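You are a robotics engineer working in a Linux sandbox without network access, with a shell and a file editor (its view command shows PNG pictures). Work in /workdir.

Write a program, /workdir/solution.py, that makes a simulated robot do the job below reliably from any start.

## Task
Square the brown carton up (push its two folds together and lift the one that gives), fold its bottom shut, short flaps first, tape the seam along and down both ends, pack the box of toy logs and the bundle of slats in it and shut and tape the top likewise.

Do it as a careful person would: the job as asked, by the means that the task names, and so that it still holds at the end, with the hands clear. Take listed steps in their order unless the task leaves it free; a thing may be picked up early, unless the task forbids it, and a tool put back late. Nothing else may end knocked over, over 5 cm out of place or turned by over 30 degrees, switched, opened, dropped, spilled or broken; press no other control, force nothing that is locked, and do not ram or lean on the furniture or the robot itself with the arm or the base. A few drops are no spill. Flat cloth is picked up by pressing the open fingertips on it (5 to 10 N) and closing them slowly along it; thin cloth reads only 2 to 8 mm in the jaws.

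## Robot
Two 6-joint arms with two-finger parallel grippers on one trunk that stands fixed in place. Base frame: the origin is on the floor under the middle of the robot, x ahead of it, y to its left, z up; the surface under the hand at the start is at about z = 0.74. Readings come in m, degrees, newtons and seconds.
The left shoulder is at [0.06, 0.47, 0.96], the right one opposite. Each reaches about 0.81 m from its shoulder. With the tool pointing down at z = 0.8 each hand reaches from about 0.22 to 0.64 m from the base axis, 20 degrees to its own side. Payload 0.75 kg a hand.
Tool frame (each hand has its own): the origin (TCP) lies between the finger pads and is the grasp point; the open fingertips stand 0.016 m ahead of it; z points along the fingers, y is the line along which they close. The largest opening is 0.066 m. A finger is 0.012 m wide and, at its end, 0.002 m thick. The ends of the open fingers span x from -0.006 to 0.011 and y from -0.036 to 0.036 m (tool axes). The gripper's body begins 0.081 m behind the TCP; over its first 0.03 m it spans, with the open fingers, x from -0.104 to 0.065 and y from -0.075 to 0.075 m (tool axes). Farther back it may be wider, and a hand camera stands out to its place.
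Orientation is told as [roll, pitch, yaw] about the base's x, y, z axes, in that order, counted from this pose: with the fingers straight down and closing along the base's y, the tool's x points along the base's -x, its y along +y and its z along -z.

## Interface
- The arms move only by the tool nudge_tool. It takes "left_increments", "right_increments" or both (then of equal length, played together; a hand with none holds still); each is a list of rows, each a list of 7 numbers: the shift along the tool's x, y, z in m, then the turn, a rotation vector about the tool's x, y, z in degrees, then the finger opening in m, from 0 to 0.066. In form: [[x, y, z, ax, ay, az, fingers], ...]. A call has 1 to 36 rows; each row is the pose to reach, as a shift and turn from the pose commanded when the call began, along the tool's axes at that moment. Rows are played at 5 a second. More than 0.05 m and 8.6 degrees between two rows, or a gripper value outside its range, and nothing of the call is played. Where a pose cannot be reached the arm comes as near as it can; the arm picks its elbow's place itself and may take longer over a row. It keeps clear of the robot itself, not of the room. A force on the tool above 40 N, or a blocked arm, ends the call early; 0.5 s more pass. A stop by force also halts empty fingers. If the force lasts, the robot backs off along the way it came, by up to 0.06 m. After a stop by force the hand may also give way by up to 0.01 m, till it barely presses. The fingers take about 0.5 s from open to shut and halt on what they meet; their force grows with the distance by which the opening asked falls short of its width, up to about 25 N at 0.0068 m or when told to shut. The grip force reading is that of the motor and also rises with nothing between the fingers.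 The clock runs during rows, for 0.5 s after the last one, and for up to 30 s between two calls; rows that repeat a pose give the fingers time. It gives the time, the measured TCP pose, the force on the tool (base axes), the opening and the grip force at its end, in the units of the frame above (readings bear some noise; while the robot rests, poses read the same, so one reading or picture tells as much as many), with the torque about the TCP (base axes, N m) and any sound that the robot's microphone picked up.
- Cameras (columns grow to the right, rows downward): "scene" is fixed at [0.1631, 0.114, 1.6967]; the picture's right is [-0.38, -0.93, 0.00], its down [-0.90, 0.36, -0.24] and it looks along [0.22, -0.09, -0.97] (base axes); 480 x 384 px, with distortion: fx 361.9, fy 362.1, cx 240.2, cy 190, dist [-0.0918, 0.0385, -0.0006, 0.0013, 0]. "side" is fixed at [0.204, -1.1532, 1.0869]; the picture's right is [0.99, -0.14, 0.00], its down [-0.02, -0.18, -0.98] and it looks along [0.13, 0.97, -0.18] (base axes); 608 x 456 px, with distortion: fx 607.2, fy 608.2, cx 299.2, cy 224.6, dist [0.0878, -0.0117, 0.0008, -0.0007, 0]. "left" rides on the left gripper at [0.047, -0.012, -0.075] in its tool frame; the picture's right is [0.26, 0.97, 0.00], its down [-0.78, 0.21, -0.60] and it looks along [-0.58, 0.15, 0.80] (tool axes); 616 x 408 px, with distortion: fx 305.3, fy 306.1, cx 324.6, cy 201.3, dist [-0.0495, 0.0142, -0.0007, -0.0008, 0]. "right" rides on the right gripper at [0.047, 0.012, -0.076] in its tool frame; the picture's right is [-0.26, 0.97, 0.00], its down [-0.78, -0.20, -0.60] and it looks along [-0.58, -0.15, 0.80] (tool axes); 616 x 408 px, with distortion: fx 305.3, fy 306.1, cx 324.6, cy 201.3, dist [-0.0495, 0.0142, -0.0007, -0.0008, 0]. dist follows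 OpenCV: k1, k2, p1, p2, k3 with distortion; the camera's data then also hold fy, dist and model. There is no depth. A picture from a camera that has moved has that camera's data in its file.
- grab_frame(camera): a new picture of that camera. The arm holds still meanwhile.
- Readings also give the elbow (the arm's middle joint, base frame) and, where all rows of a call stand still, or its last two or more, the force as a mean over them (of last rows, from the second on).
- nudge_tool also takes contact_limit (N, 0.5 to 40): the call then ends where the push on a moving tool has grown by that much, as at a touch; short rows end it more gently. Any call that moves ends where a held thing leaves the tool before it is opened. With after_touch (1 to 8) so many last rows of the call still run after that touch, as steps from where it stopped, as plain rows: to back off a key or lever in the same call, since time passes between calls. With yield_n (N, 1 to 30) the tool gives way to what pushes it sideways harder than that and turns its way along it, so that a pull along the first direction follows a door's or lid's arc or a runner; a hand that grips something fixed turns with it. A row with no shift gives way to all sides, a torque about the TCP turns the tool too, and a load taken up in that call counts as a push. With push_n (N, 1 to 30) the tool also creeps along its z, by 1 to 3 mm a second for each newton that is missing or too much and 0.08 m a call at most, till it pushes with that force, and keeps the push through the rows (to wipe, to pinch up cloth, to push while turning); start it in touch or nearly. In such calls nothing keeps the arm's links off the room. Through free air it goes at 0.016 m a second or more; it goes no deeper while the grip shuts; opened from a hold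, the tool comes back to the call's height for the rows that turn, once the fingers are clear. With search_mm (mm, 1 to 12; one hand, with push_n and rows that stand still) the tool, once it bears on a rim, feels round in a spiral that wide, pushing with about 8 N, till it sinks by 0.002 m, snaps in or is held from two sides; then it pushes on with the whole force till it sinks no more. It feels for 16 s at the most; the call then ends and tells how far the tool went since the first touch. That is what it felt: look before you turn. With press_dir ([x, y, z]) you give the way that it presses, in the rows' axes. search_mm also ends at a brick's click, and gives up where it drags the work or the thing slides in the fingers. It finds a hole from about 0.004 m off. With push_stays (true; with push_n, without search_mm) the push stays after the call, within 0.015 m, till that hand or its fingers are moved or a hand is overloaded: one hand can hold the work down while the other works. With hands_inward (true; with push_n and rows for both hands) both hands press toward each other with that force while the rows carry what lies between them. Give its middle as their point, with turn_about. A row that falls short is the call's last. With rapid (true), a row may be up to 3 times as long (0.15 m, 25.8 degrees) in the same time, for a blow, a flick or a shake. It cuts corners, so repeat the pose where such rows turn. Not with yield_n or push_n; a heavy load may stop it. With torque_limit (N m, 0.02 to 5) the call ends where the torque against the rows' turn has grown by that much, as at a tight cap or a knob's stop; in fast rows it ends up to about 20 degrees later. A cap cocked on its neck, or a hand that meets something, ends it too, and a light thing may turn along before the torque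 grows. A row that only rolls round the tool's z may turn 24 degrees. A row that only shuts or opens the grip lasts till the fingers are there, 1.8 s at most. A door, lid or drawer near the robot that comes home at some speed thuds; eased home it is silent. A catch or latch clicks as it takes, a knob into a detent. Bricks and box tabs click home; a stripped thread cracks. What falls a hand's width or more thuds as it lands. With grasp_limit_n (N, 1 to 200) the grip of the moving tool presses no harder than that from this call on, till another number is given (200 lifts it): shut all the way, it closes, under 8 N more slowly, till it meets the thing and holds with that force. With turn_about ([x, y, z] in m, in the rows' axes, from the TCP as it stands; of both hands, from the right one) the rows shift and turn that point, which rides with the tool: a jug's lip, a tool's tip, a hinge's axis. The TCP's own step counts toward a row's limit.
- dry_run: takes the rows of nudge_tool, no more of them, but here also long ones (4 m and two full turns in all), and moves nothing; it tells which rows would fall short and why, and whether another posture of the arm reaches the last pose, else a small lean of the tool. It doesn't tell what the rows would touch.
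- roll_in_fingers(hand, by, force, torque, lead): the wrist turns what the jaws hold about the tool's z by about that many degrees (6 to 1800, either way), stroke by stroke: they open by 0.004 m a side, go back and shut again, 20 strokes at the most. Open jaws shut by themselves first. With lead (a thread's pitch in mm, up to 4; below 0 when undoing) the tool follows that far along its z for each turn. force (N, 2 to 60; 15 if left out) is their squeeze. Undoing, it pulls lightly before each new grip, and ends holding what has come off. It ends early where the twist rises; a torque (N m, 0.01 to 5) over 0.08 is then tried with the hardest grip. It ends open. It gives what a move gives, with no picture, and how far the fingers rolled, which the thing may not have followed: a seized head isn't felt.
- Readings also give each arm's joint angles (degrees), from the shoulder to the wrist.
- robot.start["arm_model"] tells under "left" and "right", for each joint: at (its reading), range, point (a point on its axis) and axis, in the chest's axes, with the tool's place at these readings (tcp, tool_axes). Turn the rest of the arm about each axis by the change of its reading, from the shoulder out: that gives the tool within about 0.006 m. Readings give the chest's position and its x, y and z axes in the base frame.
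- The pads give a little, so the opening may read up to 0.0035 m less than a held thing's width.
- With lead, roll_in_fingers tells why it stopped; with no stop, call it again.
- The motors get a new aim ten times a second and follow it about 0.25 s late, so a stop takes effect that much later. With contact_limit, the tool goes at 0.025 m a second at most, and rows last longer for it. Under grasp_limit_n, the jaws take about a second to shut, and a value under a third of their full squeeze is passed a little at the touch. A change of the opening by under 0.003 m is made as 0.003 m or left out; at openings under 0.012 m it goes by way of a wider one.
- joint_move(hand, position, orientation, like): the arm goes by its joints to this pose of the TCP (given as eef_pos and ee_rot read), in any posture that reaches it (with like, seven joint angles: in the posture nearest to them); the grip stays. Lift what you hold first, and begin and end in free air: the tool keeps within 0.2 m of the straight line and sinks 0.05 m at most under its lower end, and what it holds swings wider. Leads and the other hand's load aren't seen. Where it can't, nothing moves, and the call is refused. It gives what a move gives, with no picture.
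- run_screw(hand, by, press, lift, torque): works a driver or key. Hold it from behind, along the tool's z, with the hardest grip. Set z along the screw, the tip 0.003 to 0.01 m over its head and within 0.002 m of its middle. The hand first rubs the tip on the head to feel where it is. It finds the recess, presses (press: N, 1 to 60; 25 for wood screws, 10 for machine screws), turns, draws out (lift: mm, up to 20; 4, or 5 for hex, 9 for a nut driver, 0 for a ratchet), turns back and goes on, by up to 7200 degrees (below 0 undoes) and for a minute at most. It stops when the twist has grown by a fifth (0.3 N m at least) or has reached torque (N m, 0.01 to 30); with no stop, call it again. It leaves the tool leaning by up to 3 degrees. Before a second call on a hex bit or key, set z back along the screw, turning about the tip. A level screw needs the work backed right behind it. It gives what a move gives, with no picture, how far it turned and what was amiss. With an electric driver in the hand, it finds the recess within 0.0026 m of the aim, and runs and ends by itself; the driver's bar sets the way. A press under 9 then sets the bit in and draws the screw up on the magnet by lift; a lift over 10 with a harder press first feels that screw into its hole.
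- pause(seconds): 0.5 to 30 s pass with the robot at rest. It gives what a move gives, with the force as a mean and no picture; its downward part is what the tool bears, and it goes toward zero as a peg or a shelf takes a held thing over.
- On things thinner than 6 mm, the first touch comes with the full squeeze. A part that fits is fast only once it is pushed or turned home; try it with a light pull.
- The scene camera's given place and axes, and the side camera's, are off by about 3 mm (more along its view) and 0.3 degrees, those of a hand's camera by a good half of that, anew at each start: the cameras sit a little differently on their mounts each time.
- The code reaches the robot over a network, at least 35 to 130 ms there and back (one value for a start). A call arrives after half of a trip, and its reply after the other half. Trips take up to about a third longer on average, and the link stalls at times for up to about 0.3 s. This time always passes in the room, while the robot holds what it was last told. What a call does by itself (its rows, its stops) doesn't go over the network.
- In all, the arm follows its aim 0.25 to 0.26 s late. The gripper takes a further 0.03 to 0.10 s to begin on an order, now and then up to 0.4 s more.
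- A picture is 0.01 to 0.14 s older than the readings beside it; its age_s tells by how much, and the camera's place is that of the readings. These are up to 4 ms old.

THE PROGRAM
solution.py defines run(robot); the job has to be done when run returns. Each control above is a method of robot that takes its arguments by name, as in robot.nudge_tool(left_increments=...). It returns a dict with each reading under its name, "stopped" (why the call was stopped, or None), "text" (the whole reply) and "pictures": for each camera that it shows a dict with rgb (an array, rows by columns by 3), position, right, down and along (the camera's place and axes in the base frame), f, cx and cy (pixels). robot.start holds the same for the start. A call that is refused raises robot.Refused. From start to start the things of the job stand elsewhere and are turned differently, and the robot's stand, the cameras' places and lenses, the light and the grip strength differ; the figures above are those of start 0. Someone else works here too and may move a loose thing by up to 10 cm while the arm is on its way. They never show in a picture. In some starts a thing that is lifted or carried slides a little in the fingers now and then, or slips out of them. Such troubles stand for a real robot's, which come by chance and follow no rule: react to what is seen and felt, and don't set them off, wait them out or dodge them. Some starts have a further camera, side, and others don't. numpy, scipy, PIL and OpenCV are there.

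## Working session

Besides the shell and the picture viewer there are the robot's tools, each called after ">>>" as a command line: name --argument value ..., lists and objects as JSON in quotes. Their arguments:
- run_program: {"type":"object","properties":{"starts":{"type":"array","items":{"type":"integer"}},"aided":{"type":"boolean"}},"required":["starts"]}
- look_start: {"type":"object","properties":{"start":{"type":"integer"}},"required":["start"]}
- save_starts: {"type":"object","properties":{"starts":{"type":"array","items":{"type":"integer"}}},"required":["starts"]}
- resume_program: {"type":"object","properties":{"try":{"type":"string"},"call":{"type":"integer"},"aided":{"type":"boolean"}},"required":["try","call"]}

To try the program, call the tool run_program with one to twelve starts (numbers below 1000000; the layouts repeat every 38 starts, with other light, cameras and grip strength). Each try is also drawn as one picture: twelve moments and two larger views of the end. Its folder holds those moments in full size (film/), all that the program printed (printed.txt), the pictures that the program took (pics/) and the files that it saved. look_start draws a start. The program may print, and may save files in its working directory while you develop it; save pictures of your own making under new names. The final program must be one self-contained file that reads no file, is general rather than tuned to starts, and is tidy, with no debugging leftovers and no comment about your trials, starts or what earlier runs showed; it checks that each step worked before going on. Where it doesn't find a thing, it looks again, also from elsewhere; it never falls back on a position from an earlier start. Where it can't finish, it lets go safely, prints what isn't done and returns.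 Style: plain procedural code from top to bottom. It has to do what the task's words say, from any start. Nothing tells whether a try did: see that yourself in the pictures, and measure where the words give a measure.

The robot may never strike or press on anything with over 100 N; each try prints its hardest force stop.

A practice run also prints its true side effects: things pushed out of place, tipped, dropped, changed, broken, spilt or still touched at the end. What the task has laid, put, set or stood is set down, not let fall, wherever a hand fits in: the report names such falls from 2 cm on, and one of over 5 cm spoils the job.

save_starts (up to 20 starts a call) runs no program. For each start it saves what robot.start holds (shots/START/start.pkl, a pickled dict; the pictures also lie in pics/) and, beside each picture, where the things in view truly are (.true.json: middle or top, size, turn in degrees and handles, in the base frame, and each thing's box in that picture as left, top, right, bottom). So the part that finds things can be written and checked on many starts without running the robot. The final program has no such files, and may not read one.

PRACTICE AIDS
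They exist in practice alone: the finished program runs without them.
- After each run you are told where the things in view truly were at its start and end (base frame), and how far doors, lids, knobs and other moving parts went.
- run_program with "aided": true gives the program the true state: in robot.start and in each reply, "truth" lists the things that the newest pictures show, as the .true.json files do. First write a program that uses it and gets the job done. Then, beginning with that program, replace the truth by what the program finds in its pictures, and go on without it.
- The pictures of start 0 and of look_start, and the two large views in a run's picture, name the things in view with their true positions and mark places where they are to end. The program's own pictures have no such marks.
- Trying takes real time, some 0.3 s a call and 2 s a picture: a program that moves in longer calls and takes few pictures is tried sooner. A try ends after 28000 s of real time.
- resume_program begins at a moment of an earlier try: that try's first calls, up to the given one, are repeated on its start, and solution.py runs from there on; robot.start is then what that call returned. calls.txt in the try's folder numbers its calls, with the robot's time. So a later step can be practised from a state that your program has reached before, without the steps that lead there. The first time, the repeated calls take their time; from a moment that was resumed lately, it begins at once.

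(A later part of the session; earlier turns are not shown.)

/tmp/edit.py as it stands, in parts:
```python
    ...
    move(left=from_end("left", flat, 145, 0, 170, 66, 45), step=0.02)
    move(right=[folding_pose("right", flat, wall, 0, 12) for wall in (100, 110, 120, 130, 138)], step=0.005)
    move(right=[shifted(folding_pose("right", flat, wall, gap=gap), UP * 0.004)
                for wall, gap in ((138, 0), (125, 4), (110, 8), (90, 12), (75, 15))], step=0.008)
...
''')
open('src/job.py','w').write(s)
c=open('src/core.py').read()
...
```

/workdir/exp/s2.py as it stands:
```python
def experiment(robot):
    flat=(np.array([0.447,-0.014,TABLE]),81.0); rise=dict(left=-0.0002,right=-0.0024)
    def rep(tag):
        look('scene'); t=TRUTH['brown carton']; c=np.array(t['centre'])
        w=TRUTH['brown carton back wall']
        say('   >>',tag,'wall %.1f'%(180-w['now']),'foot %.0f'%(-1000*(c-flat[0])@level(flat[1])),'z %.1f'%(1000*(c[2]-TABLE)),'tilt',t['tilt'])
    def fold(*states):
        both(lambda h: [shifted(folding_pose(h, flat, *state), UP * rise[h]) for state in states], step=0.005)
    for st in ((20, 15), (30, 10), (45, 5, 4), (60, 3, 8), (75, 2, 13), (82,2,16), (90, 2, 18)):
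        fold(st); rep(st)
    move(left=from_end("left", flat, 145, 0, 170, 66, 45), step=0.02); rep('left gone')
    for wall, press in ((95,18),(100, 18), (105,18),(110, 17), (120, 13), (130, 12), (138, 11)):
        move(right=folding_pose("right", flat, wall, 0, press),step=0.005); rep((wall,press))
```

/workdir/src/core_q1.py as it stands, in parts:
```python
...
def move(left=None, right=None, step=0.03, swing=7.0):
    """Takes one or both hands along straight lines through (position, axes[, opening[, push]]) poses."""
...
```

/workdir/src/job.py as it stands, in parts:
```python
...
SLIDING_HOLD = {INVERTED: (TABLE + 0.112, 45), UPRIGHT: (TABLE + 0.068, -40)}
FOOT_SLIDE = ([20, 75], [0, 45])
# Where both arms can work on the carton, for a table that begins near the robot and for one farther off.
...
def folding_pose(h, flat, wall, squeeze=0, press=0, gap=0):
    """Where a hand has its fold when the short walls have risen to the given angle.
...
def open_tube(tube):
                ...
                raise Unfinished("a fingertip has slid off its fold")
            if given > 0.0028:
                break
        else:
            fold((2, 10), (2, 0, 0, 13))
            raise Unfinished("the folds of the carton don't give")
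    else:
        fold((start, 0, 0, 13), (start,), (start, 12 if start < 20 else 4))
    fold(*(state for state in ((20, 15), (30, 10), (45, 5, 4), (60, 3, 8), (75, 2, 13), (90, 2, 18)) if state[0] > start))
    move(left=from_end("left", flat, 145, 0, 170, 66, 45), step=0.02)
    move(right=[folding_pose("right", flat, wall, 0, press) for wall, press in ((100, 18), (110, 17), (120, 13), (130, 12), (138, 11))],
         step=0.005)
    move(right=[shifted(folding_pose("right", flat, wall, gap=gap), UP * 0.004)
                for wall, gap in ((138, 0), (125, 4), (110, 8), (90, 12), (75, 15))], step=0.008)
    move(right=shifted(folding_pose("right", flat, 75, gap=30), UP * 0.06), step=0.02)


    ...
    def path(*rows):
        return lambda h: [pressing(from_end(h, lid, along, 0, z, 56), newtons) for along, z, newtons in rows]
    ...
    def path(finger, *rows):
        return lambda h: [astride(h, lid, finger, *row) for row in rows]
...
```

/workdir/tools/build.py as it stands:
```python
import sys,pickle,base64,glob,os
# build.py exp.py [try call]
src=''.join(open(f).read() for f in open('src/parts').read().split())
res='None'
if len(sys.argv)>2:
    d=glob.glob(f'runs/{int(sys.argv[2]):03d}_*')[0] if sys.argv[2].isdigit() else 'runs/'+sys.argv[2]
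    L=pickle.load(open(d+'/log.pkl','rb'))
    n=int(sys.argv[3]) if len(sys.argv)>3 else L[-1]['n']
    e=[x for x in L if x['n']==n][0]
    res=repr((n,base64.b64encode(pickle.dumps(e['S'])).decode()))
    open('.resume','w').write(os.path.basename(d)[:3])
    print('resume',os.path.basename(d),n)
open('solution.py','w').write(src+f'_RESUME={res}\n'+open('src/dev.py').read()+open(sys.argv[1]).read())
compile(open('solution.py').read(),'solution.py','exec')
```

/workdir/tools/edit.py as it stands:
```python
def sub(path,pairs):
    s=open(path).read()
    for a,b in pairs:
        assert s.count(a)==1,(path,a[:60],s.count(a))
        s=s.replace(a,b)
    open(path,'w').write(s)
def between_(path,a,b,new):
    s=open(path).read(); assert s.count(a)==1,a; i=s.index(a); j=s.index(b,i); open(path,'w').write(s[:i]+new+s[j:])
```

```bash
cd /workdir && sed 's/  */ /g' runs/111_*/log.txt | cut -c1-170
```

```text
#59 t85 | l [465 98 758] e[0 1 0] a0.4 F[-2 13 -4] w54.1 | r [411 -254 806] e[2 1 3] a0.3 F[7 -10 -2] w54.1
 >> (20, 15) wall 20.4 foot -3 z 3.0 tilt 0
#61 t87 | l [465 91 758] e[2 1 -1] a0.7 F[-9 16 1] w54.1 | r [410 -252 826] e[0 1 2] a0.3 F[-3 -10 -5] w54.1
 >> (30, 10) wall 29.8 foot 4 z 2.0 tilt 0
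#63 t89 | l [465 83 757] e[3 4 -1] a0.6 F[-10 14 3] w54.1 | r [410 -244 852] e[0 0 -1] a0.3 F[-1 -6 -4] w54.1
 >> (45, 5, 4) wall 42.5 foot 14 z 2.0 tilt 0
#65 t91 | l [466 74 758] e[6 6 -1] a0.9 F[0 8 2] w54.1 | r [412 -228 873] e[-1 0 -1] a0.6 F[2 -6 1] w54.1
 >> (60, 3, 8) wall 56.5 foot 24 z 3.0 tilt 1
#67 t93 | l [466 73 763] e[7 15 -10] a1.8 F[13 2 -6] w54.1 | r [415 -212 884] e[-1 -5 -5] a0.9 F[-9 -12 11] w54.1
 >> (75, 2, 13) wall 67.5 foot 26 z 6.0 tilt 3
#69 t94 | l [465 72 772] e[7 14 -7] a1.2 F[14 1 -5] w54.1 | r [419 -194 891] e[0 -3 -1] a0.4 F[-11 -13 19] w54.1
 >> (82, 2, 16) wall 78.5 foot 27 z 11.0 tilt 5
#71 t96 | l [465 71 783] e[7 11 -4] a1.1 F[10 3 -5] w54.1 | r [422 -173 897] e[0 -2 3] a0.3 F[-10 -10 24] w54.1
 >> (90, 2, 18) wall 91.3 foot 28 z 17.0 tilt 9
#73 t98 | l [471 135 925] e[0 0 -2] a0.5 F[7 -4 -3] w64.9
 >> left gone wall 80.9 foot 22 z 2.0 tilt 0
#75 t100 | r [424 -162 898] e[0 -3 2] a0.7 F[-10 -9 23] w54.1
 >> (95, 18) wall 85.4 foot 21 z 2.0 tilt 0
#77 t101 | r [426 -148 899] e[0 -1 4] a0.9 F[-9 -7 23] w54.1
 >> (100, 18) wall 91.2 foot 21 z 2.0 tilt 0
#79 t102 | r [428 -135 898] e[0 0 7] a1.4 F[-10 -6 25] w54.1
 >> (105, 18) wall 96.4 foot 21 z 2.0 tilt 0
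#81 t104 | r [430 -121 897] e[0 2 9] a1.6 F[-9 -5 24] w54.1
 >> (110, 17) wall 102.2 foot 21 z 2.0 tilt 0
#83 t105 | r [433 -95 889] e[0 5 11] a2.3 F[-7 0 19] w54.1
 >> (120, 13) wall 113.5 foot 22 z 2.0 tilt 0
#85 t107 | r [437 -88 861] e[0 -9 -4] a1.3 F[-13 -12 15] w54.7
 >> (130, 12) wall 135.0 foot 59 z 2.0 tilt 0
#87 t109 | r [445 -74 861] e[6 -9 10] a0.7 F[-12 -16 20] w54.4
 >> (138, 11) wall 135.0 foot 45 z 2.0 tilt 0
```

```bash
cd /workdir && python3 - <<'E'
import sys; sys.path.insert(0,'tools')
from edit import *
sub('src/job.py',[
('FOOT_SLIDE = ([20, 75], [0, 45])','FOOT_SLIDE = ([20, 52], [0, 45])'),
('''    fold(*(state for state in ((20, 15), (30, 10), (45, 5, 4), (60, 3, 8), (75, 2, 13), (90, 2, 18)) if state[0] > start))
''','''    fold(*(state for state in ((20, 15), (30, 10), (40, 7, 2), (52, 6, 3), (62, 2, 8), (75, 0, 12), (90, 0, 13)) if state[0] > start))
'''),
('''    move(right=[folding_pose("right", flat, wall, 0, press) for wall, press in ((100, 18), (110, 17), (120, 13), (130, 12), (138, 11))],
         step=0.005)
''','''    move(right=[folding_pose("right", flat, wall, 0, 12) for wall in (100, 110, 120, 130, 138)], step=0.005)
'''),
])
sub('exp/s2.py',[('((20, 15), (30, 10), (45, 5, 4), (60, 3, 8), (75, 2, 13), (82,2,16), (90, 2, 18))','((20, 15), (30, 10), (40, 7, 2), (52, 6, 3), (62, 2, 8), (75, 0, 12), (90, 0, 13))'),
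('((95,18),(100, 18), (105,18),(110, 17), (120, 13), (130, 12), (138, 11))','((100, 12), (110, 12), (120, 12), (130, 12), (138, 12))')])
E
python3 tools/build.py exp/s2.py 110_start40 58
```

```text
resume 110_start40 58
```

>>> resume_program --try "110_start40" --call 58 --aided true

```text
start 40: the program ran to its end; ended at 107 s after 26 calls; force stops 0; side effects: order carton right is still touched; picture: runs/112_start40/film.png
truly, at the start (base frame, m): brown carton middle [0.437, -0.01, 0.742], turned -90.0 degrees; box of toy logs middle [0.446, 0.238, 0.761], turned 2.0 degrees; brown carton inside top [0.397, -0.01, 0.813], turned -90.0 degrees; bundle of slats middle [0.542, 0.18, 0.755], turned 0.0 degrees; brown carton back bottom flap middle [0.356, -0.15, 0.751], turned to 0.0 degrees (shut 90.0, open 0.0); brown carton right bottom flap middle [0.36, -0.185, 0.744], turned to -0.0 degrees (shut 90.0, open 0.0); brown carton back wall middle [0.437, -0.15, 0.751], turned to 178.0 degrees (shut 90.0, open 0.0); brown carton front bottom flap middle [0.356, -0.01, 0.742], turned to 0.0 degrees (shut 90.0, open 0.0); brown carton right wall middle [0.437, -0.185, 0.744], turned to 2.0 degrees (shut 90.0, open 0.0); brown carton left bottom flap middle [0.36, 0.025, 0.748], turned to 0.0 degrees (shut 90.0, open 0.0); brown carton left wall middle [0.437, 0.025, 0.748], turned to 2.0 degrees (shut 90.0, open 0.0); brown carton back top flap middle [0.518, -0.15, 0.751], turned to 0.0 degrees (shut 90.0, open 0.0); brown carton right top flap middle [0.514, -0.185, 0.744], turned to -0.0 degrees (shut 90.0, open 0.0); brown carton front top flap middle [0.518, -0.01, 0.742], turned to 0.0 degrees (shut 90.0, open 0.0); brown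 carton left top flap middle [0.514, 0.025, 0.748], turned to 0.0 degrees (shut 90.0, open 0.0); red tape gun middle [0.456, -0.365, 0.769], turned 0.0 degrees
truly, at the end (base frame, m): brown carton middle [0.452, -0.044, 0.742], turned -99.0 degrees; box of toy logs middle [0.446, 0.238, 0.761], turned 2.0 degrees; brown carton inside top [0.413, -0.038, 0.813], turned -99.0 degrees; bundle of slats middle [0.542, 0.18, 0.755], turned 0.0 degrees; brown carton right wall middle [0.443, -0.1, 0.794], turned to 135.0 degrees (shut 90.0, open 0.0); brown carton right bottom flap middle [0.367, -0.088, 0.794], turned to -0.0 degrees (shut 90.0, open 0.0); brown carton right top flap middle [0.52, -0.112, 0.794], turned to -0.0 degrees (shut 90.0, open 0.0); brown carton back wall middle [0.467, 0.054, 0.844], turned to 45.0 degrees (shut 90.0, open 0.0); brown carton front bottom flap middle [0.371, -0.032, 0.742], turned to 0.3 degrees (shut 90.0, open 0.0); brown carton front top flap middle [0.532, -0.057, 0.742], turned to 0.1 degrees (shut 90.0, open 0.0); brown carton back bottom flap middle [0.386, 0.066, 0.844], turned to 0.1 degrees (shut 90.0, open 0.0); brown carton left wall middle [0.475, 0.11, 0.792], turned to 135.0 degrees (shut 90.0, open 0.0); brown carton back top flap middle [0.547, 0.042, 0.844], turned to 0.1 degrees (shut 90.0, open 0.0); brown carton left bottom flap middle [0.399, 0.122, 0.792], turned to 0.0 degrees (shut 90.0, open 0.0); brown carton left top flap middle [0.552, 0.098, 0.792], turned to 0.0 degrees (shut 90.0, open 0.0); carton leaflet middle [0.741, -0.08, 0.873], turned -90.0 degrees
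truly, parts that move: brown carton back bottom flap turns from 90 (shut) to 0 (open) degrees: 0 at the start, 0 to 0.1 on the way, 0.1 at the end; brown carton right bottom flap turns from 90 (shut) to 0 (open) degrees: -0 at the start, -0 to -0 on the way, -0 at the end; brown carton back wall turns from 90 (shut) to 0 (open) degrees: 178 at the start, 45 to 178 on the way, 45 at the end; brown carton front bottom flap turns from 90 (shut) to 0 (open) degrees: 0 at the start, 0 to 0.3 on the way, 0.3 at the end; brown carton right wall turns from 90 (shut) to 0 (open) degrees: 2 at the start, 2 to 135 on the way, 135 at the end; brown carton left bottom flap turns from 90 (shut) to 0 (open) degrees: 0 at the start, 0 to 0 on the way, 0 at the end; brown carton left wall turns from 90 (shut) to 0 (open) degrees: 2 at the start, 2 to 135 on the way, 135 at the end; brown carton back top flap turns from 90 (shut) to 0 (open) degrees: 0 at the start, 0 to 0.1 on the way, 0.1 at the end
```

```bash
cd /workdir && sed 's/  */ /g' runs/112_*/log.txt | cut -c1-170
```

```text
#59 t85 | l [465 98 758] e[0 1 0] a0.4 F[-2 13 -4] w54.1 | r [411 -254 806] e[2 1 3] a0.3 F[7 -10 -2] w54.1
 >> (20, 15) wall 20.4 foot -3 z 3.0 tilt 0
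#61 t87 | l [462 86 758] e[0 2 0] a0.5 F[-9 16 1] w54.1 | r [406 -259 824] e[-2 0 0] a0.2 F[-2 -8 -5] w54.1
 >> (30, 10) wall 28.9 foot 11 z 2.0 tilt 0
#63 t88 | l [460 74 757] e[0 3 -1] a0.5 F[-9 14 2] w54.1 | r [409 -258 844] e[1 1 1] a0.1 F[-1 -6 -4] w54.1
 >> (40, 7, 2) wall 38.7 foot 23 z 2.0 tilt 0
#65 t90 | l [459 60 758] e[1 4 -1] a0.6 F[-9 15 3] w54.1 | r [408 -255 864] e[-1 1 0] a0.2 F[-1 -6 -2] w54.1
 >> (52, 6, 3) wall 50.1 foot 38 z 3.0 tilt 0
#67 t92 | l [460 60 758] e[2 4 -3] a0.7 F[11 -5 -6] w54.1 | r [411 -238 876] e[-1 -3 -1] a0.5 F[-9 -11 6] w54.1
 >> (62, 2, 8) wall 58.9 foot 39 z 3.0 tilt 1
#69 t94 | l [461 64 767] e[3 6 -6] a0.8 F[12 -5 -5] w54.1 | r [417 -212 888] e[0 -5 -1] a0.4 F[-10 -13 15] w54.1
 >> (75, 0, 12) wall 72.7 foot 36 z 9.0 tilt 4
#71 t96 | l [461 64 783] e[2 4 -3] a0.3 F[11 -6 -6] w54.1 | r [423 -172 898] e[1 -1 5] a0.6 F[-10 -8 20] w54.1
 >> (90, 0, 13) wall 95.2 foot 36 z 18.0 tilt 9
#73 t99 | l [472 134 927] e[1 -1 0] a0.4 F[11 -5 -2] w64.9
 >> left gone wall 85.8 foot 32 z 2.0 tilt 0
#75 t100 | r [427 -147 899] e[1 0 5] a1.1 F[-8 -5 18] w54.1
 >> (100, 12) wall 95.9 foot 32 z 2.0 tilt 0
#77 t102 | r [431 -121 894] e[1 2 6] a1.7 F[-7 -2 18] w54.1
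 >> (110, 12) wall 106.7 foot 32 z 2.0 tilt 0
#79 t104 | r [434 -96 885] e[1 4 7] a1.8 F[-5 0 16] w54.1
 >> (120, 12) wall 117.5 foot 32 z 2.0 tilt 0
#81 t106 | r [436 -93 845] e[-1 -13 -20] a2.6 F[-11 -9 1] w54.1
 >> (130, 12) wall 133.6 foot 43 z 2.0 tilt 0
#83 t107 | r [442 -79 841] e[3 -14 -10] a1.8 F[-10 -13 10] w54.1
 >> (138, 12) wall 135.0 foot 29 z 2.0 tilt 0
```

```bash
cd /workdir && ls && wc -l src/*.py solution*.py && ls exp tools && ls runs | tail -20
```

```text
exp
pics
runs
shots
solution.py
solution_105.py
src
start0
tools
v
   366 src/core.py
   296 src/core_h1.py
   335 src/core_k1.py
   342 src/core_m1.py
   344 src/core_n1.py
   347 src/core_o1.py
   252 src/core_old.py
   347 src/core_p1.py
   366 src/core_q1.py
   205 src/dev.py
   131 src/dev_h1.py
   142 src/dev_i1.py
   181 src/dev_l1.py
   198 src/dev_m1.py
   133 src/dev_old.py
   205 src/dev_p1.py
   282 src/find.py
   157 src/find_i1.py
   247 src/find_k1.py
   254 src/find_l1.py
   270 src/find_m1.py
   278 src/find_o1.py
   279 src/find_p1.py
   282 src/find_q1.py
   713 src/job.py
   274 src/job_h1.py
   440 src/job_i1.py
   582 src/job_j1.py
   621 src/job_k1.py
   621 src/job_l1.py
   664 src/job_m1.py
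   678 src/job_n1.py
   685 src/job_o1.py
   691 src/job_p1.py
   698 src/job_q1.py
   157 src/see.py
   153 src/see_m1.py
   164 src/see_old.py
   153 src/see_p1.py
   157 src/see_q1.py
  1737 solution.py
  1498 solution_105.py
 16925 total
exp:
e1.py
e10.py
e11.py
e12.py
e13.py
e14.py
e15.py
e16.py
e17.py
e18.py
e19.py
e2.py
e20.py
e21.py
e22.py
e23.py
e24.py
e25.py
e26.py
e27.py
e28.py
e29.py
e3.py
e30.py
e31.py
e32.py
e33.py
e34.py
e35.py
e36.py
e4.py
e5.py
e6.py
e7.py
e8.py
e9.py
f1.py
f2.py
f3.py
f4.py
f5.py
f6.py
f7.py
g1.py
g2.py
g3.py
g4.py
g5.py
g6.py
g7.py
h1.py
i1.py
j1.py
j2.py
j3.py
j4.py
j5.py
k1.py
k2.py
m0.py
m1.py
m2.py
m3.py
n1.py
n2.py
n3.py
n4.py
p1.py
p2.py
p3.py
p4.py
q1.py
q2.py
r1.py
s1.py
s2.py

tools:
before.py
body.py
build.py
cal.pkl
col.py
comp.py
data.py
design.py
edit.py
ends.py
env.py
ev.py
ev1.py
ev2.py
ev3.py
ev4.py
ev5.py
ev6.py
ev7.py
ev8.py
ev9.py
extra.pkl
extra.py
fake.py
fakeall.sh
fk.py
fl.py
front.json
front.py
geo.py
goods.py
gunview.py
jm.py
kin.py
lay.py
le2.py
le3.py
leaf.py
leaf2.py
leaf3.py
leafref.png
left_end.py
lg.sh
lidv.py
load.py
mont.py
o1.py
o2.py
ot.py
ot2.py
own.py
pick.py
place.py
plan.py
r1.py
r10.py
r11.py
r12.py
r13.py
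r2.py
r3.py
r4.py
r5.py
r6.py
r7.py
r8.py
r9.py
reach1.py
reach2.py
rip.py
sec.sh
servo.py
servo2.py
servo3.py
servo4.py
show.py
sing.py
span.py
srch.py
srch10.py
srch11.py
srch2.py
srch3.py
srch4.py
srch5.py
srch6.py
srch7.py
srch8.py
srch9.py
stiff.py
stiff2.py
stuck.py
sum.py
t1.py
t23.py
tab.py
tapechk.py
tc.py
tcal.py
tidy.py
top.py
tp.sh
tsl.py
walls.py
106_start74
106_start75
106_start76
106_start77
106_start78
106_start79
107_start69
107_start74
108_start69
109_start69
110_start17
110_start18
110_start34
110_start36
110_start39
110_start40
110_start5
110_start69
111_start40
112_start40
```

```bash
cd /workdir && diff src/job_q1.py src/job.py; diff src/core_q1.py src/core.py; diff src/see_q1.py src/see.py; diff src/find_q1.py src/find.py
```

```text
18c18
< FOOT_SLIDE = ([20, 75], [0, 45])
---
> FOOT_SLIDE = ([20, 52], [0, 45])
137a138,147
> def push_back(tube):
>     """Pushes an opened carton that has slid too far to the left back over the table, by its left wall."""
>     inset, height, _ = np.interp(tube.wall, [15, 45], [125, 70]) * level(tube.wall)
>     path = [from_end("left", tube, 107 - inset + gap, 0, height + above, 55, 55, TIP_FRONT)
>             for gap, above in ((30, 130), (20, 4), (-60, 4), (-30, 130))]
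>     get_ready({"left": path, "right": [LOOKOUTS[0]["right"]]}.get)
>     for pose, step in zip(path[1:], (0.02, 0.006, 0.02)):
>         move(left=pose, step=step)
> 
> 
145c155,158
<     get_ready(lambda h: squaring_path(h, flat, start))
---
>     paths = {h: squaring_path(h, flat, start) for h in HANDS}
>     if start >= 12 and (clearance(hand_points(paths["left"]), "leaflet", "deck") < 0 or not reaches("right", paths["right"], 2)):
>         return push_back(tube)
>     get_ready(paths.get)
167c180
<     fold(*(state for state in ((20, 15), (30, 10), (45, 5, 4), (60, 3, 8), (75, 2, 12), (90, 2, 12)) if state[0] > start))
---
>     fold(*(state for state in ((20, 15), (30, 10), (40, 7, 2), (52, 6, 3), (62, 2, 8), (75, 0, 12), (90, 0, 13)) if state[0] > start))
222c235,236
<         return carry(standing_paths((spot(tube, -75 / np.tan(np.radians(tube.wall))), tube[1])))
---
>         paths = standing_paths((spot(tube, -75 / np.tan(np.radians(tube.wall))), tube[1]))
>         return carry(paths) if reaches("right", paths["right"]) else push_back(tube)
631c645
<     """Calibrates arms and cameras and chooses the places for taping and packing, as near as the table's edge allows."""
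---
>     """Calibrates arms and cameras and chooses the places for taping and packing, clear of the table's edge and of the gun."""
635,636c649,651
<     S.update(work=partway(*TAPING_PLACES, far), packing=partway(*PACKING_PLACES, far), gun=GUN_HANGING, gun_home=None, strips=[],
<              misses=0, alarms=0)
---
>     aside = (1 - far) * np.clip(seek(GUN, find_thing, GUN)[0][1] + 0.356, 0, 0.028)
>     S.update(work=shifted(partway(*TAPING_PLACES, far), Y * aside), packing=partway(*PACKING_PLACES, far), gun=GUN_HANGING,
>              gun_home=None, strips=[], misses=0, alarms=0)
```

```bash
cd /workdir && sed -n 1,330p src/job.py
```

```text
# ---- The job ----

TIP_FRONT, TIP_END, TIP_BACK = (np.array([x, 0, 0.016]) for x in (-0.003, 0.0045, 0.008))
# The gun's axes: from the middle of its handle, x towards its head, y towards the roll, z up as it lies on the table.
ROLLER = np.array([0.2325, -0.0345, 0])
GUN_WIDTH = 0.022
GUN_MIDDLE = np.array([0.094, 0.018, 0])
GUN_GRIP = (np.array([0.036, 0, -0.011]), aim(0, 55, 180))
GUN_HANGING = (GUN_GRIP[0], turn(Y, -13.5) @ GUN_GRIP[1])
GUN_UPRIGHT = np.array([[0, 0, 1.0], [0, 1, 0], [-1, 0, 0]])
GUN_ALOFT = (0, -8, 85, 0, 70)
# Holds on the carton's ends, as (spin, dip and skew of the right hand, roll of the left).
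QUARTER_TURN = ((42, 30, 0, 45), (132, -40, 0, 45))
FOLD_DEPTH = {INVERTED: 12, UPRIGHT: 4}
SLIDING_HOLD = {INVERTED: (TABLE + 0.112, 45), UPRIGHT: (TABLE + 0.068, -40)}
FOOT_SLIDE = ([20, 52], [0, 45])
# Where both arms can work on the carton, for a table that begins near the robot and for one farther off.
TAPING_PLACES = ((np.array([0.362, -0.15, TABLE]), 135), (np.array([0.395, -0.158, TABLE]), 131))
PACKING_PLACES = ((np.array([0.367, -0.09, TABLE]), 116), (np.array([0.4, -0.08, TABLE]), 114))


def spot(box, along, across=0, height=0):
    """A point given in mm to the left of, behind and above the reference point of a carton (point, heading)."""
    return box[0] + (level(box[1]) * along + level(box[1] - 90) * across + UP * height) / 1000


def inward(h, box):
    return box[1] + 90 - 90 * SIDE[h]


def from_end(h, box, along, across, height, opening=66, dip=45, part=TIP_BACK):
    """A hand that comes from its own end of the carton, its fingertips that many mm from the middle."""
    return at(spot(box, -SIDE[h] * along, across, height), aim(inward(h, box), dip), part, opening / 1000)


def raised(box, z):
    return np.array([box[0][0], box[0][1], z]), box[1]


def partway(a, b, t):
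    return a[0] + (b[0] - a[0]) * t, a[1] + (b[1] - a[1]) * t


def apart(a, b, distance, angle):
    return np.linalg.norm((a[0] - b[0])[:2]) > distance or abs(wrap(a[1] - b[1], 180)) > angle


def get_ready(path):
    """Takes both hands to the start of their paths and makes sure that the carton is still where it was."""
    for h in HANDS:
        jump(h, *path(h))
    box = S["carton"]
    *point, heading = locate([look(camera) for camera in CAMERAS], box.parts, box[1] + np.arange(-30, 31, 10), box)
    S["alarms"] += 1
    if apart((np.array([*point, TABLE]), heading), box, 0.015 * S["alarms"], 7 * S["alarms"]):
        raise Unfinished("the carton has been moved")
    S["alarms"] = 0


def folding_pose(h, flat, wall, squeeze=0, press=0, gap=0):
    """Where a hand has its fold when the short walls have risen to the given angle.

    The left hand backs its fold near the table. The right fingertips sit in the notch of theirs and press along the
    wall, which keeps the carton's foot from sliding."""
    cos, sin, _ = level(wall)
    slide = np.interp(wall, *FOOT_SLIDE)
    if h == "left":
        dip = np.interp(wall, [10, 60, 90], [72, 66, 52])
        along, height = 103 + 4 * sin - slide, np.interp(wall, [10, 60, 90], [4, 6, 36])
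    else:
        dip = np.interp(wall, [2, 20, 90, 138], [78, 70, 70, 80])
        along, height = 103 + 140 * cos + 3 * sin + slide, 140 * sin + np.interp(wall, [12, 45], [4, 2])
    inwards = SIDE[h] * level(flat[1])
    return (*from_end(h, flat, along + gap, 0, height, 55, dip, TIP_FRONT),
            squeeze * inwards + (h == "right") * press * (cos * inwards - sin * UP))


def squaring_path(h, flat, start=2):
    walls = [wall for wall in (20, 60, 90, 138)[:4 - (h == "left")] if wall > start]
    path = [folding_pose(h, flat, start, gap=13), *(folding_pose(h, flat, wall) for wall in walls)]
    return [shifted(path[0], UP * 0.1), *path]


def can_square(flat, spare):
    """Whether both arms get through squaring up and standing up a carton that lies there."""
    if min(clearance(hand_points(squaring_path(h, flat))) for h in HANDS) < 0.002 * spare:
        return False
    standing = standing_paths((spot(flat, -52), flat[1] + 2))
    return all(reaches(h, path, 1 + spare) for h in HANDS for path in (squaring_path(h, flat), standing[h]))


def better_place(flat):
    """The nearest free place where the flat carton can be worked on, with room to spare if there is any."""
    middle, shifts = spot(flat, -70), np.arange(-0.12, 0.121, 0.015)
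    places = [(middle + [dx, dy, 0] + 0.07 * level(heading), heading) for dx in shifts for dy in shifts for heading in (flat[1], 78, 92, 104)]
    places.sort(key=lambda place: np.linalg.norm(spot(place, -70) - middle) + 0.001 * abs(place[1] - flat[1]))
    outline = block(range(-245, 106, 25), range(-115, 116, 23), [5])
    for spare in (5 + S["misses"], 3, 1.5, 0):
        for goal in places:
            if goal[0][0] > S["work"][0][0] and clearance(goal[0] + outline @ turn(UP, goal[1]).T) > 0 and can_square(goal, spare):
                return goal
    raise Unfinished("there is no room to square the carton up")


def dragging_path(h, flat, goal, heading, dip):
    rows = ((0, 120, 0), (0, 30, 0), *((t, 12, 6) for t in (0, 0.25, 0.5, 0.75, 1)), (1, 120, 0))
    return [pressing(at(spot(partway(flat, goal, t), -70 - SIDE[h] * 100, 0, height), aim(SIDE[h] * heading, dip), TIP_END, 0.0), newtons)
            for t, height, newtons in rows]


def drag_flat(flat, goal):
    """Draws the flat carton over the table with a fingertip of each hand."""
    paths = {h: first_reachable(h, (dragging_path(h, flat, goal, *slant) for slant in ((68, 66), (58, 52), (45, 78))), 2) for h in HANDS}
    get_ready(paths.get)
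    both(lambda h: paths[h][1], step=0.02)
    both(lambda h: paths[h][2:-1], step=0.007)
    both(lambda h: paths[h][-1], step=0.02)


def feel_table(flat):
    """How much higher than assumed each hand finds the table, beside its fold."""
    found = {}
    for height in np.arange(0.007, -0.01, -0.002):
        before = {h: where(h, TIP_BACK)[2] - TABLE for h in HANDS if h not in found}
        poses = {h: folding_pose(h, flat, 2, gap=13) for h in before}
        move(**{h: shifted(pose, UP * (TABLE + height - (pose[0] + pose[1] @ TIP_BACK)[2])) for h, pose in poses.items()})
        now = {h: where(h, TIP_BACK)[2] - TABLE for h in before}
        found.update({h: z for h, z in now.items() if z > max(height + 0.0022, before[h] - 0.0009)})
        if len(found) == 2:
            break
    if len(found) < 2 or max(found.values()) > 0.006:
        raise Unfinished("the fingertips don't find the table beside the folds")
    return found


def push_back(tube):
    """Pushes an opened carton that has slid too far to the left back over the table, by its left wall."""
    inset, height, _ = np.interp(tube.wall, [15, 45], [125, 70]) * level(tube.wall)
    path = [from_end("left", tube, 107 - inset + gap, 0, height + above, 55, 55, TIP_FRONT)
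            for gap, above in ((30, 130), (20, 4), (-60, 4), (-30, 130))]
    get_ready({"left": path, "right": [LOOKOUTS[0]["right"]]}.get)
    for pose, step in zip(path[1:], (0.02, 0.006, 0.02)):
        move(left=pose, step=step)


def open_tube(tube):
    """Pushes the two folds together, lifts the right one and bends the creases over until they stay square."""
    def fold(*states):
        both(lambda h: [shifted(folding_pose(h, flat, *state), UP * rise[h]) for state in states], step=0.005)
        return np.linalg.norm(where("left", TIP_FRONT) - where("right", TIP_FRONT))
    start = 2 if tube.wall < 12 else tube.wall
    flat, rise = (spot(tube, np.interp(start, *FOOT_SLIDE)), tube[1]), dict(left=0, right=0)
    paths = {h: squaring_path(h, flat, start) for h in HANDS}
    if start >= 12 and (clearance(hand_points(paths["left"]), "leaflet", "deck") < 0 or not reaches("right", paths["right"], 2)):
        return push_back(tube)
    get_ready(paths.get)
    both(lambda h: shifted(folding_pose(h, flat, start, gap=13), UP * (0.012 - 0.005 * (h == "right"))), step=0.02)
    if start < 12:
        # Only a push level with the creases opens them; each new attempt pushes at a slightly different height.
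        S["misses"] += 1
        rise = feel_table(flat)
        rise["right"] += (0.001, -0.0015, -0.003, 0, -0.0045)[S["misses"] % 5]
        fold((2, 0, 0, 13), (2, 0, 0, 6))
        span = fold((2, 0, 0, -3), (2, 12))
        if span < 0.3415:
            raise Unfinished("a fingertip has ridden over its fold")
        for squeeze in (14, 18):
            given = span - fold((20, squeeze))
            if given > 0.015:
                raise Unfinished("a fingertip has slid off its fold")
            if given > 0.0028:
                break
        else:
            fold((2, 10), (2, 0, 0, 13))
            raise Unfinished("the folds of the carton don't give")
    else:
        fold((start, 0, 0, 13), (start,), (start, 12 if start < 20 else 4))
    fold(*(state for state in ((20, 15), (30, 10), (40, 7, 2), (52, 6, 3), (62, 2, 8), (75, 0, 12), (90, 0, 13)) if state[0] > start))
    move(left=from_end("left", flat, 145, 0, 170, 66, 45), step=0.02)
    move(right=[folding_pose("right", flat, wall, 0, 12) for wall in (100, 110, 120, 130, 138)], step=0.005)
    move(right=[shifted(folding_pose("right", flat, wall, gap=gap), UP * 0.004)
                for wall, gap in ((138, 0), (125, 4), (110, 8), (90, 12), (75, 15))], step=0.008)
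    move(right=shifted(folding_pose("right", flat, 75, gap=30), UP * 0.06), step=0.02)


def clamp_pose(h, box, hold, gap, newtons):
    """The shut left hand is a pivot on its end wall; the open right hand is spun about the carton's long axis."""
    spin, dip, skew, roll = hold
    push = SIDE[h] * newtons * level(box[1])
    if h == "left":
        axes = aim(min(box[1] - 180, -80), np.interp(box[0][2] - TABLE, [0.06, 0.11], [38, 30]), roll)
        return (*at(spot(box, 112 + gap), axes, TIP_END, 0.0), push)
    axes = turn(level(box[1]), spin) @ aim(box[1] - skew, dip)
    return (*at(spot(box, -109 - gap - 5.5 * abs(np.sin(np.radians(dip)))), axes, TIP_END, OPEN), push)


def carrying_paths(start, goal, clamps, lift, swerve=0, squeeze=13):
    """For each hand: down beside the carton, onto its end wall, up, round and down to the goal, and away."""
    def pose(h, t, gap, newtons=0, height=None):
        point, heading = partway(start, goal, t)
        box = raised((point, heading + swerve * np.sin(np.pi * t)), height or point[2])
        return clamp_pose(h, box, np.dot([1 - t, t], clamps), gap, newtons)
    return {h: [shifted(pose(h, 0, 25), UP * 0.14), pose(h, 0, 25), pose(h, 0, 1), pose(h, 0, -2, squeeze),
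                *(pose(h, t, -2, squeeze, lift) for t in np.linspace(0, 1, 13)),
                pose(h, 1, -2, squeeze), pose(h, 1, 1), pose(h, 1, 25), shifted(pose(h, 1, 25), UP * (TABLE + 0.255 - goal[0][2]))]
            for h in HANDS}


def carry(paths):
    """Clamps the carton between its end walls, takes it along the paths and sets it down."""
    get_ready(paths.get)
    both(lambda h: paths[h][1], step=0.02)
    both(lambda h: paths[h][2:4], step=0.005)
    both(lambda h: paths[h][4:-4], step=0.012, swing=5)
    both(lambda h: paths[h][-4:-1], step=0.006)
    both(lambda h: paths[h][-1], step=0.025)


def standing_paths(tube):
    point, heading = S["work"]
    goal = (spot((point + X * 0.012, heading), 0, 15, 114), heading - 3)
    return carrying_paths(raised(tube, TABLE + 0.089), goal, QUARTER_TURN, TABLE + 0.18, -5)


def square_up():
    """Opens the flat carton into a square tube and stands that on end, bottom up."""
    if find_carton(survey(), INVERTED):
        return True
    tube = seek_carton()
    for name in PARTS:
        note_thing(name, seek(name, find_thing, name))
    if tube.wall > 70:
        paths = standing_paths((spot(tube, -75 / np.tan(np.radians(tube.wall))), tube[1]))
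        return carry(paths) if reaches("right", paths["right"]) else push_back(tube)
    goal = tube if tube.wall > 12 or can_square(tube, 2 + S["misses"]) else better_place(tube)
    if apart(goal, tube, 0.01, 3):
        drag_flat(tube, goal)
    else:
        open_tube(tube)


def turn_over():
    """Turns the carton onto its taped bottom."""
    box = seek_carton(INVERTED)
    goal, lying = raised(S["packing"], TABLE + 0.054), find_lying(survey(), box)
    if lying:
        S["carton"] = lying
        return carry(carrying_paths((spot(lying, 0, -30, 74), lying[1]), goal, QUARTER_TURN[::-1], TABLE + 0.18))
    if taped_share(survey(), raised(box, TABLE + INVERTED / 1000)) < 0.5:
        return bool(seek_carton(UPRIGHT))
    skew = np.clip(0.7 * (box.wall - 90), -10, 3)
    paths = carrying_paths(raised(box, TABLE + 0.111), goal, ((181, -40, skew, -45), (1, 40, skew, 60)), TABLE + 0.195, -6)
    if apart(box, S["work"], 0.04, 15) or not all(reaches(h, paths[h]) for h in HANDS):
        return slide(box, partway(S["work"], S["packing"], 0.2), INVERTED)
    carry(paths)


def slide(box, goal, top):
    """Pushes the standing carton over the table between both hands, which also sets its walls square."""
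    height, roll, shear = *SLIDING_HOLD[top], 90 - box.wall
    for dip, skew in ((42, 0), (52, 0), (52, -15), (52, 15), (62, -25), (62, 25)):
        clamps = (0, dip, shear + skew, roll), (0, 42, -0.3 * shear, roll)
        paths = carrying_paths(raised(box, height), raised(goal, height), clamps, height, squeeze=6 + 0.25 * abs(shear))
        if all(reaches(h, paths[h]) for h in HANDS):
            return carry(paths)
    raise Unfinished("the hands can't reach the ends of the carton")


def astride(h, lid, finger, along, across, height, roll, opening, newtons=0, dip=45):
    """A hand astride the long flap on its left, placed by its inner (-1) or outer (1) fingertip."""
    part = np.array([0.008 if finger < 0 else 0.002, finger * opening / 2000, 0.016])
    point = spot(lid, -SIDE[h] * along, -SIDE[h] * across, height)
    return pressing(at(point, aim(inward(h, lid), dip, roll), part, opening / 1000), newtons)


def folding_path(h, lid):
    return [from_end(h, lid, 140, 0, 105, 56, 56), from_end(h, lid, 135, 0, 50, 56), astride(h, lid, -1, 135, 34, 50, 0, 66),
            astride(h, lid, -1, 89, 32, -10, 90, 66), astride(h, lid, 1, 62, 34, 2, 90, 66, 14, 74),
            astride(h, lid, 1, 160, 32, 100, 90, 66, 0, 60)]


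def fold_short_flaps(lid, depth):
    """Pushes each short flap in with two fingertips, which also keeps the carton square."""
    def path(*rows):
        return lambda h: [pressing(from_end(h, lid, along, 0, z, 56), newtons) for along, z, newtons in rows]
    get_ready(lambda h: folding_path(h, lid))
    both(path((135, 50, 0)), step=0.02)
    both(path((107, 50, 0), (87, 42, 0), (77, 24, 1), (77, 5, 4), (82, -depth, 7)), step=0.006)
    both(path((82, 10, 0), (100, 35, 0), (135, 50, 0)), step=0.012)


def fold_long_flaps(lid, depth):
    """One finger of each hand keeps a short flap down while the other rolls a long flap over it."""
    def path(finger, *rows):
        return lambda h: [astride(h, lid, finger, *row) for row in rows]
    both(path(-1, (135, 34, 50, 0, 66), (100, 34, 40, 0, 66), (86, 32, 24, 15, 66)), step=0.015)
    both(path(-1, (86, 32, 7, 25, 66, 2), (89, 32, 2 - depth, 30, 66, 10), (89, 32, 2 - depth, 40, 66, 20)), step=0.006)
    both(path(-1, (89, 32, 4 - depth, 55, 66, 22), (89, 32, 5 - depth, 65, 66, 22), (89, 32, 6 - depth, 75, 62, 22),
              (89, 32, 6 - depth, 90, 52, 22)), step=0.003, swing=3)
    for h in HANDS[::-1]:
        move(**{h: path(-1, (89, 32, -6, 90, 52, 4), (91, 32, -1, 90, 52, 2))(h)
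                + path(1, (54, 33, 29, 90, 54, 4, 56), (57, 34, 28, 90, 60, 6, 65), (62, 35, 24, 90, 66, 6, 72))(h)}, step=0.003, swing=3)
        if gap(S["cmd"][h], S["at"][h])[0] > 0.018:
            raise Unfinished("a finger has caught on a short flap")
        move(**{h: astride(h, lid, 1, 62, 34, 2, 90, 66, 14, 74)}, step=0.005)
    move(left=[astride("left", lid, 1, 62, 36, 45, 90, 66, 0, 74), astride("left", lid, 1, 70, 36, 75, 90, 66, 0, 65),
               from_end("left", lid, 70, 12, 75, dip=50), from_end("left", lid, 60, 12, 50, dip=50)], step=0.015)
    move(left=[from_end("left", lid, 58, 10, 25, dip=50), pressing(from_end("left", lid, 58, 3, 2, dip=50), 14)], step=0.006)
    move(right=[astride("right", lid, 1, 62, 34, 30, 90, 66, 0, 74), astride("right", lid, 1, 160, 32, 100, 90, 66, 0, 60)], step=0.015)


def hold_flaps(lid):
    """Presses long flaps that have sprung up down again, with a finger of the left hand on each."""
    path = [from_end("left", lid, along, 0, z, dip=50) for along, z in ((90, 130), (60, 60), (58, 25), (58, 2))]
    get_ready({"left": path, "right": [LOOKOUTS[0]["right"]]}.get)
    move(left=path[1], step=0.015)
    move(left=[path[2], pressing(path[3], 14)], step=0.006)


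def gun_pose(lid, along, height, lean, steer=0, yaw=0, across=0):
    """The tool pose for the gun's roller at that place over the seam, its handle leaning ahead by lean degrees."""
    grip, axes = S["gun"]
    gun = turn(UP, lid[1] + 90 + yaw) @ turn(Y, -steer) @ turn(X, lean) @ GUN_UPRIGHT
    return spot(lid, along, across, height) + gun @ (grip - ROLLER), gun @ axes


def handle_pose(gun, grip):
    return gun[0] + turn(UP, gun[1]) @ grip[0], turn(UP, gun[1]) @ grip[1]
```

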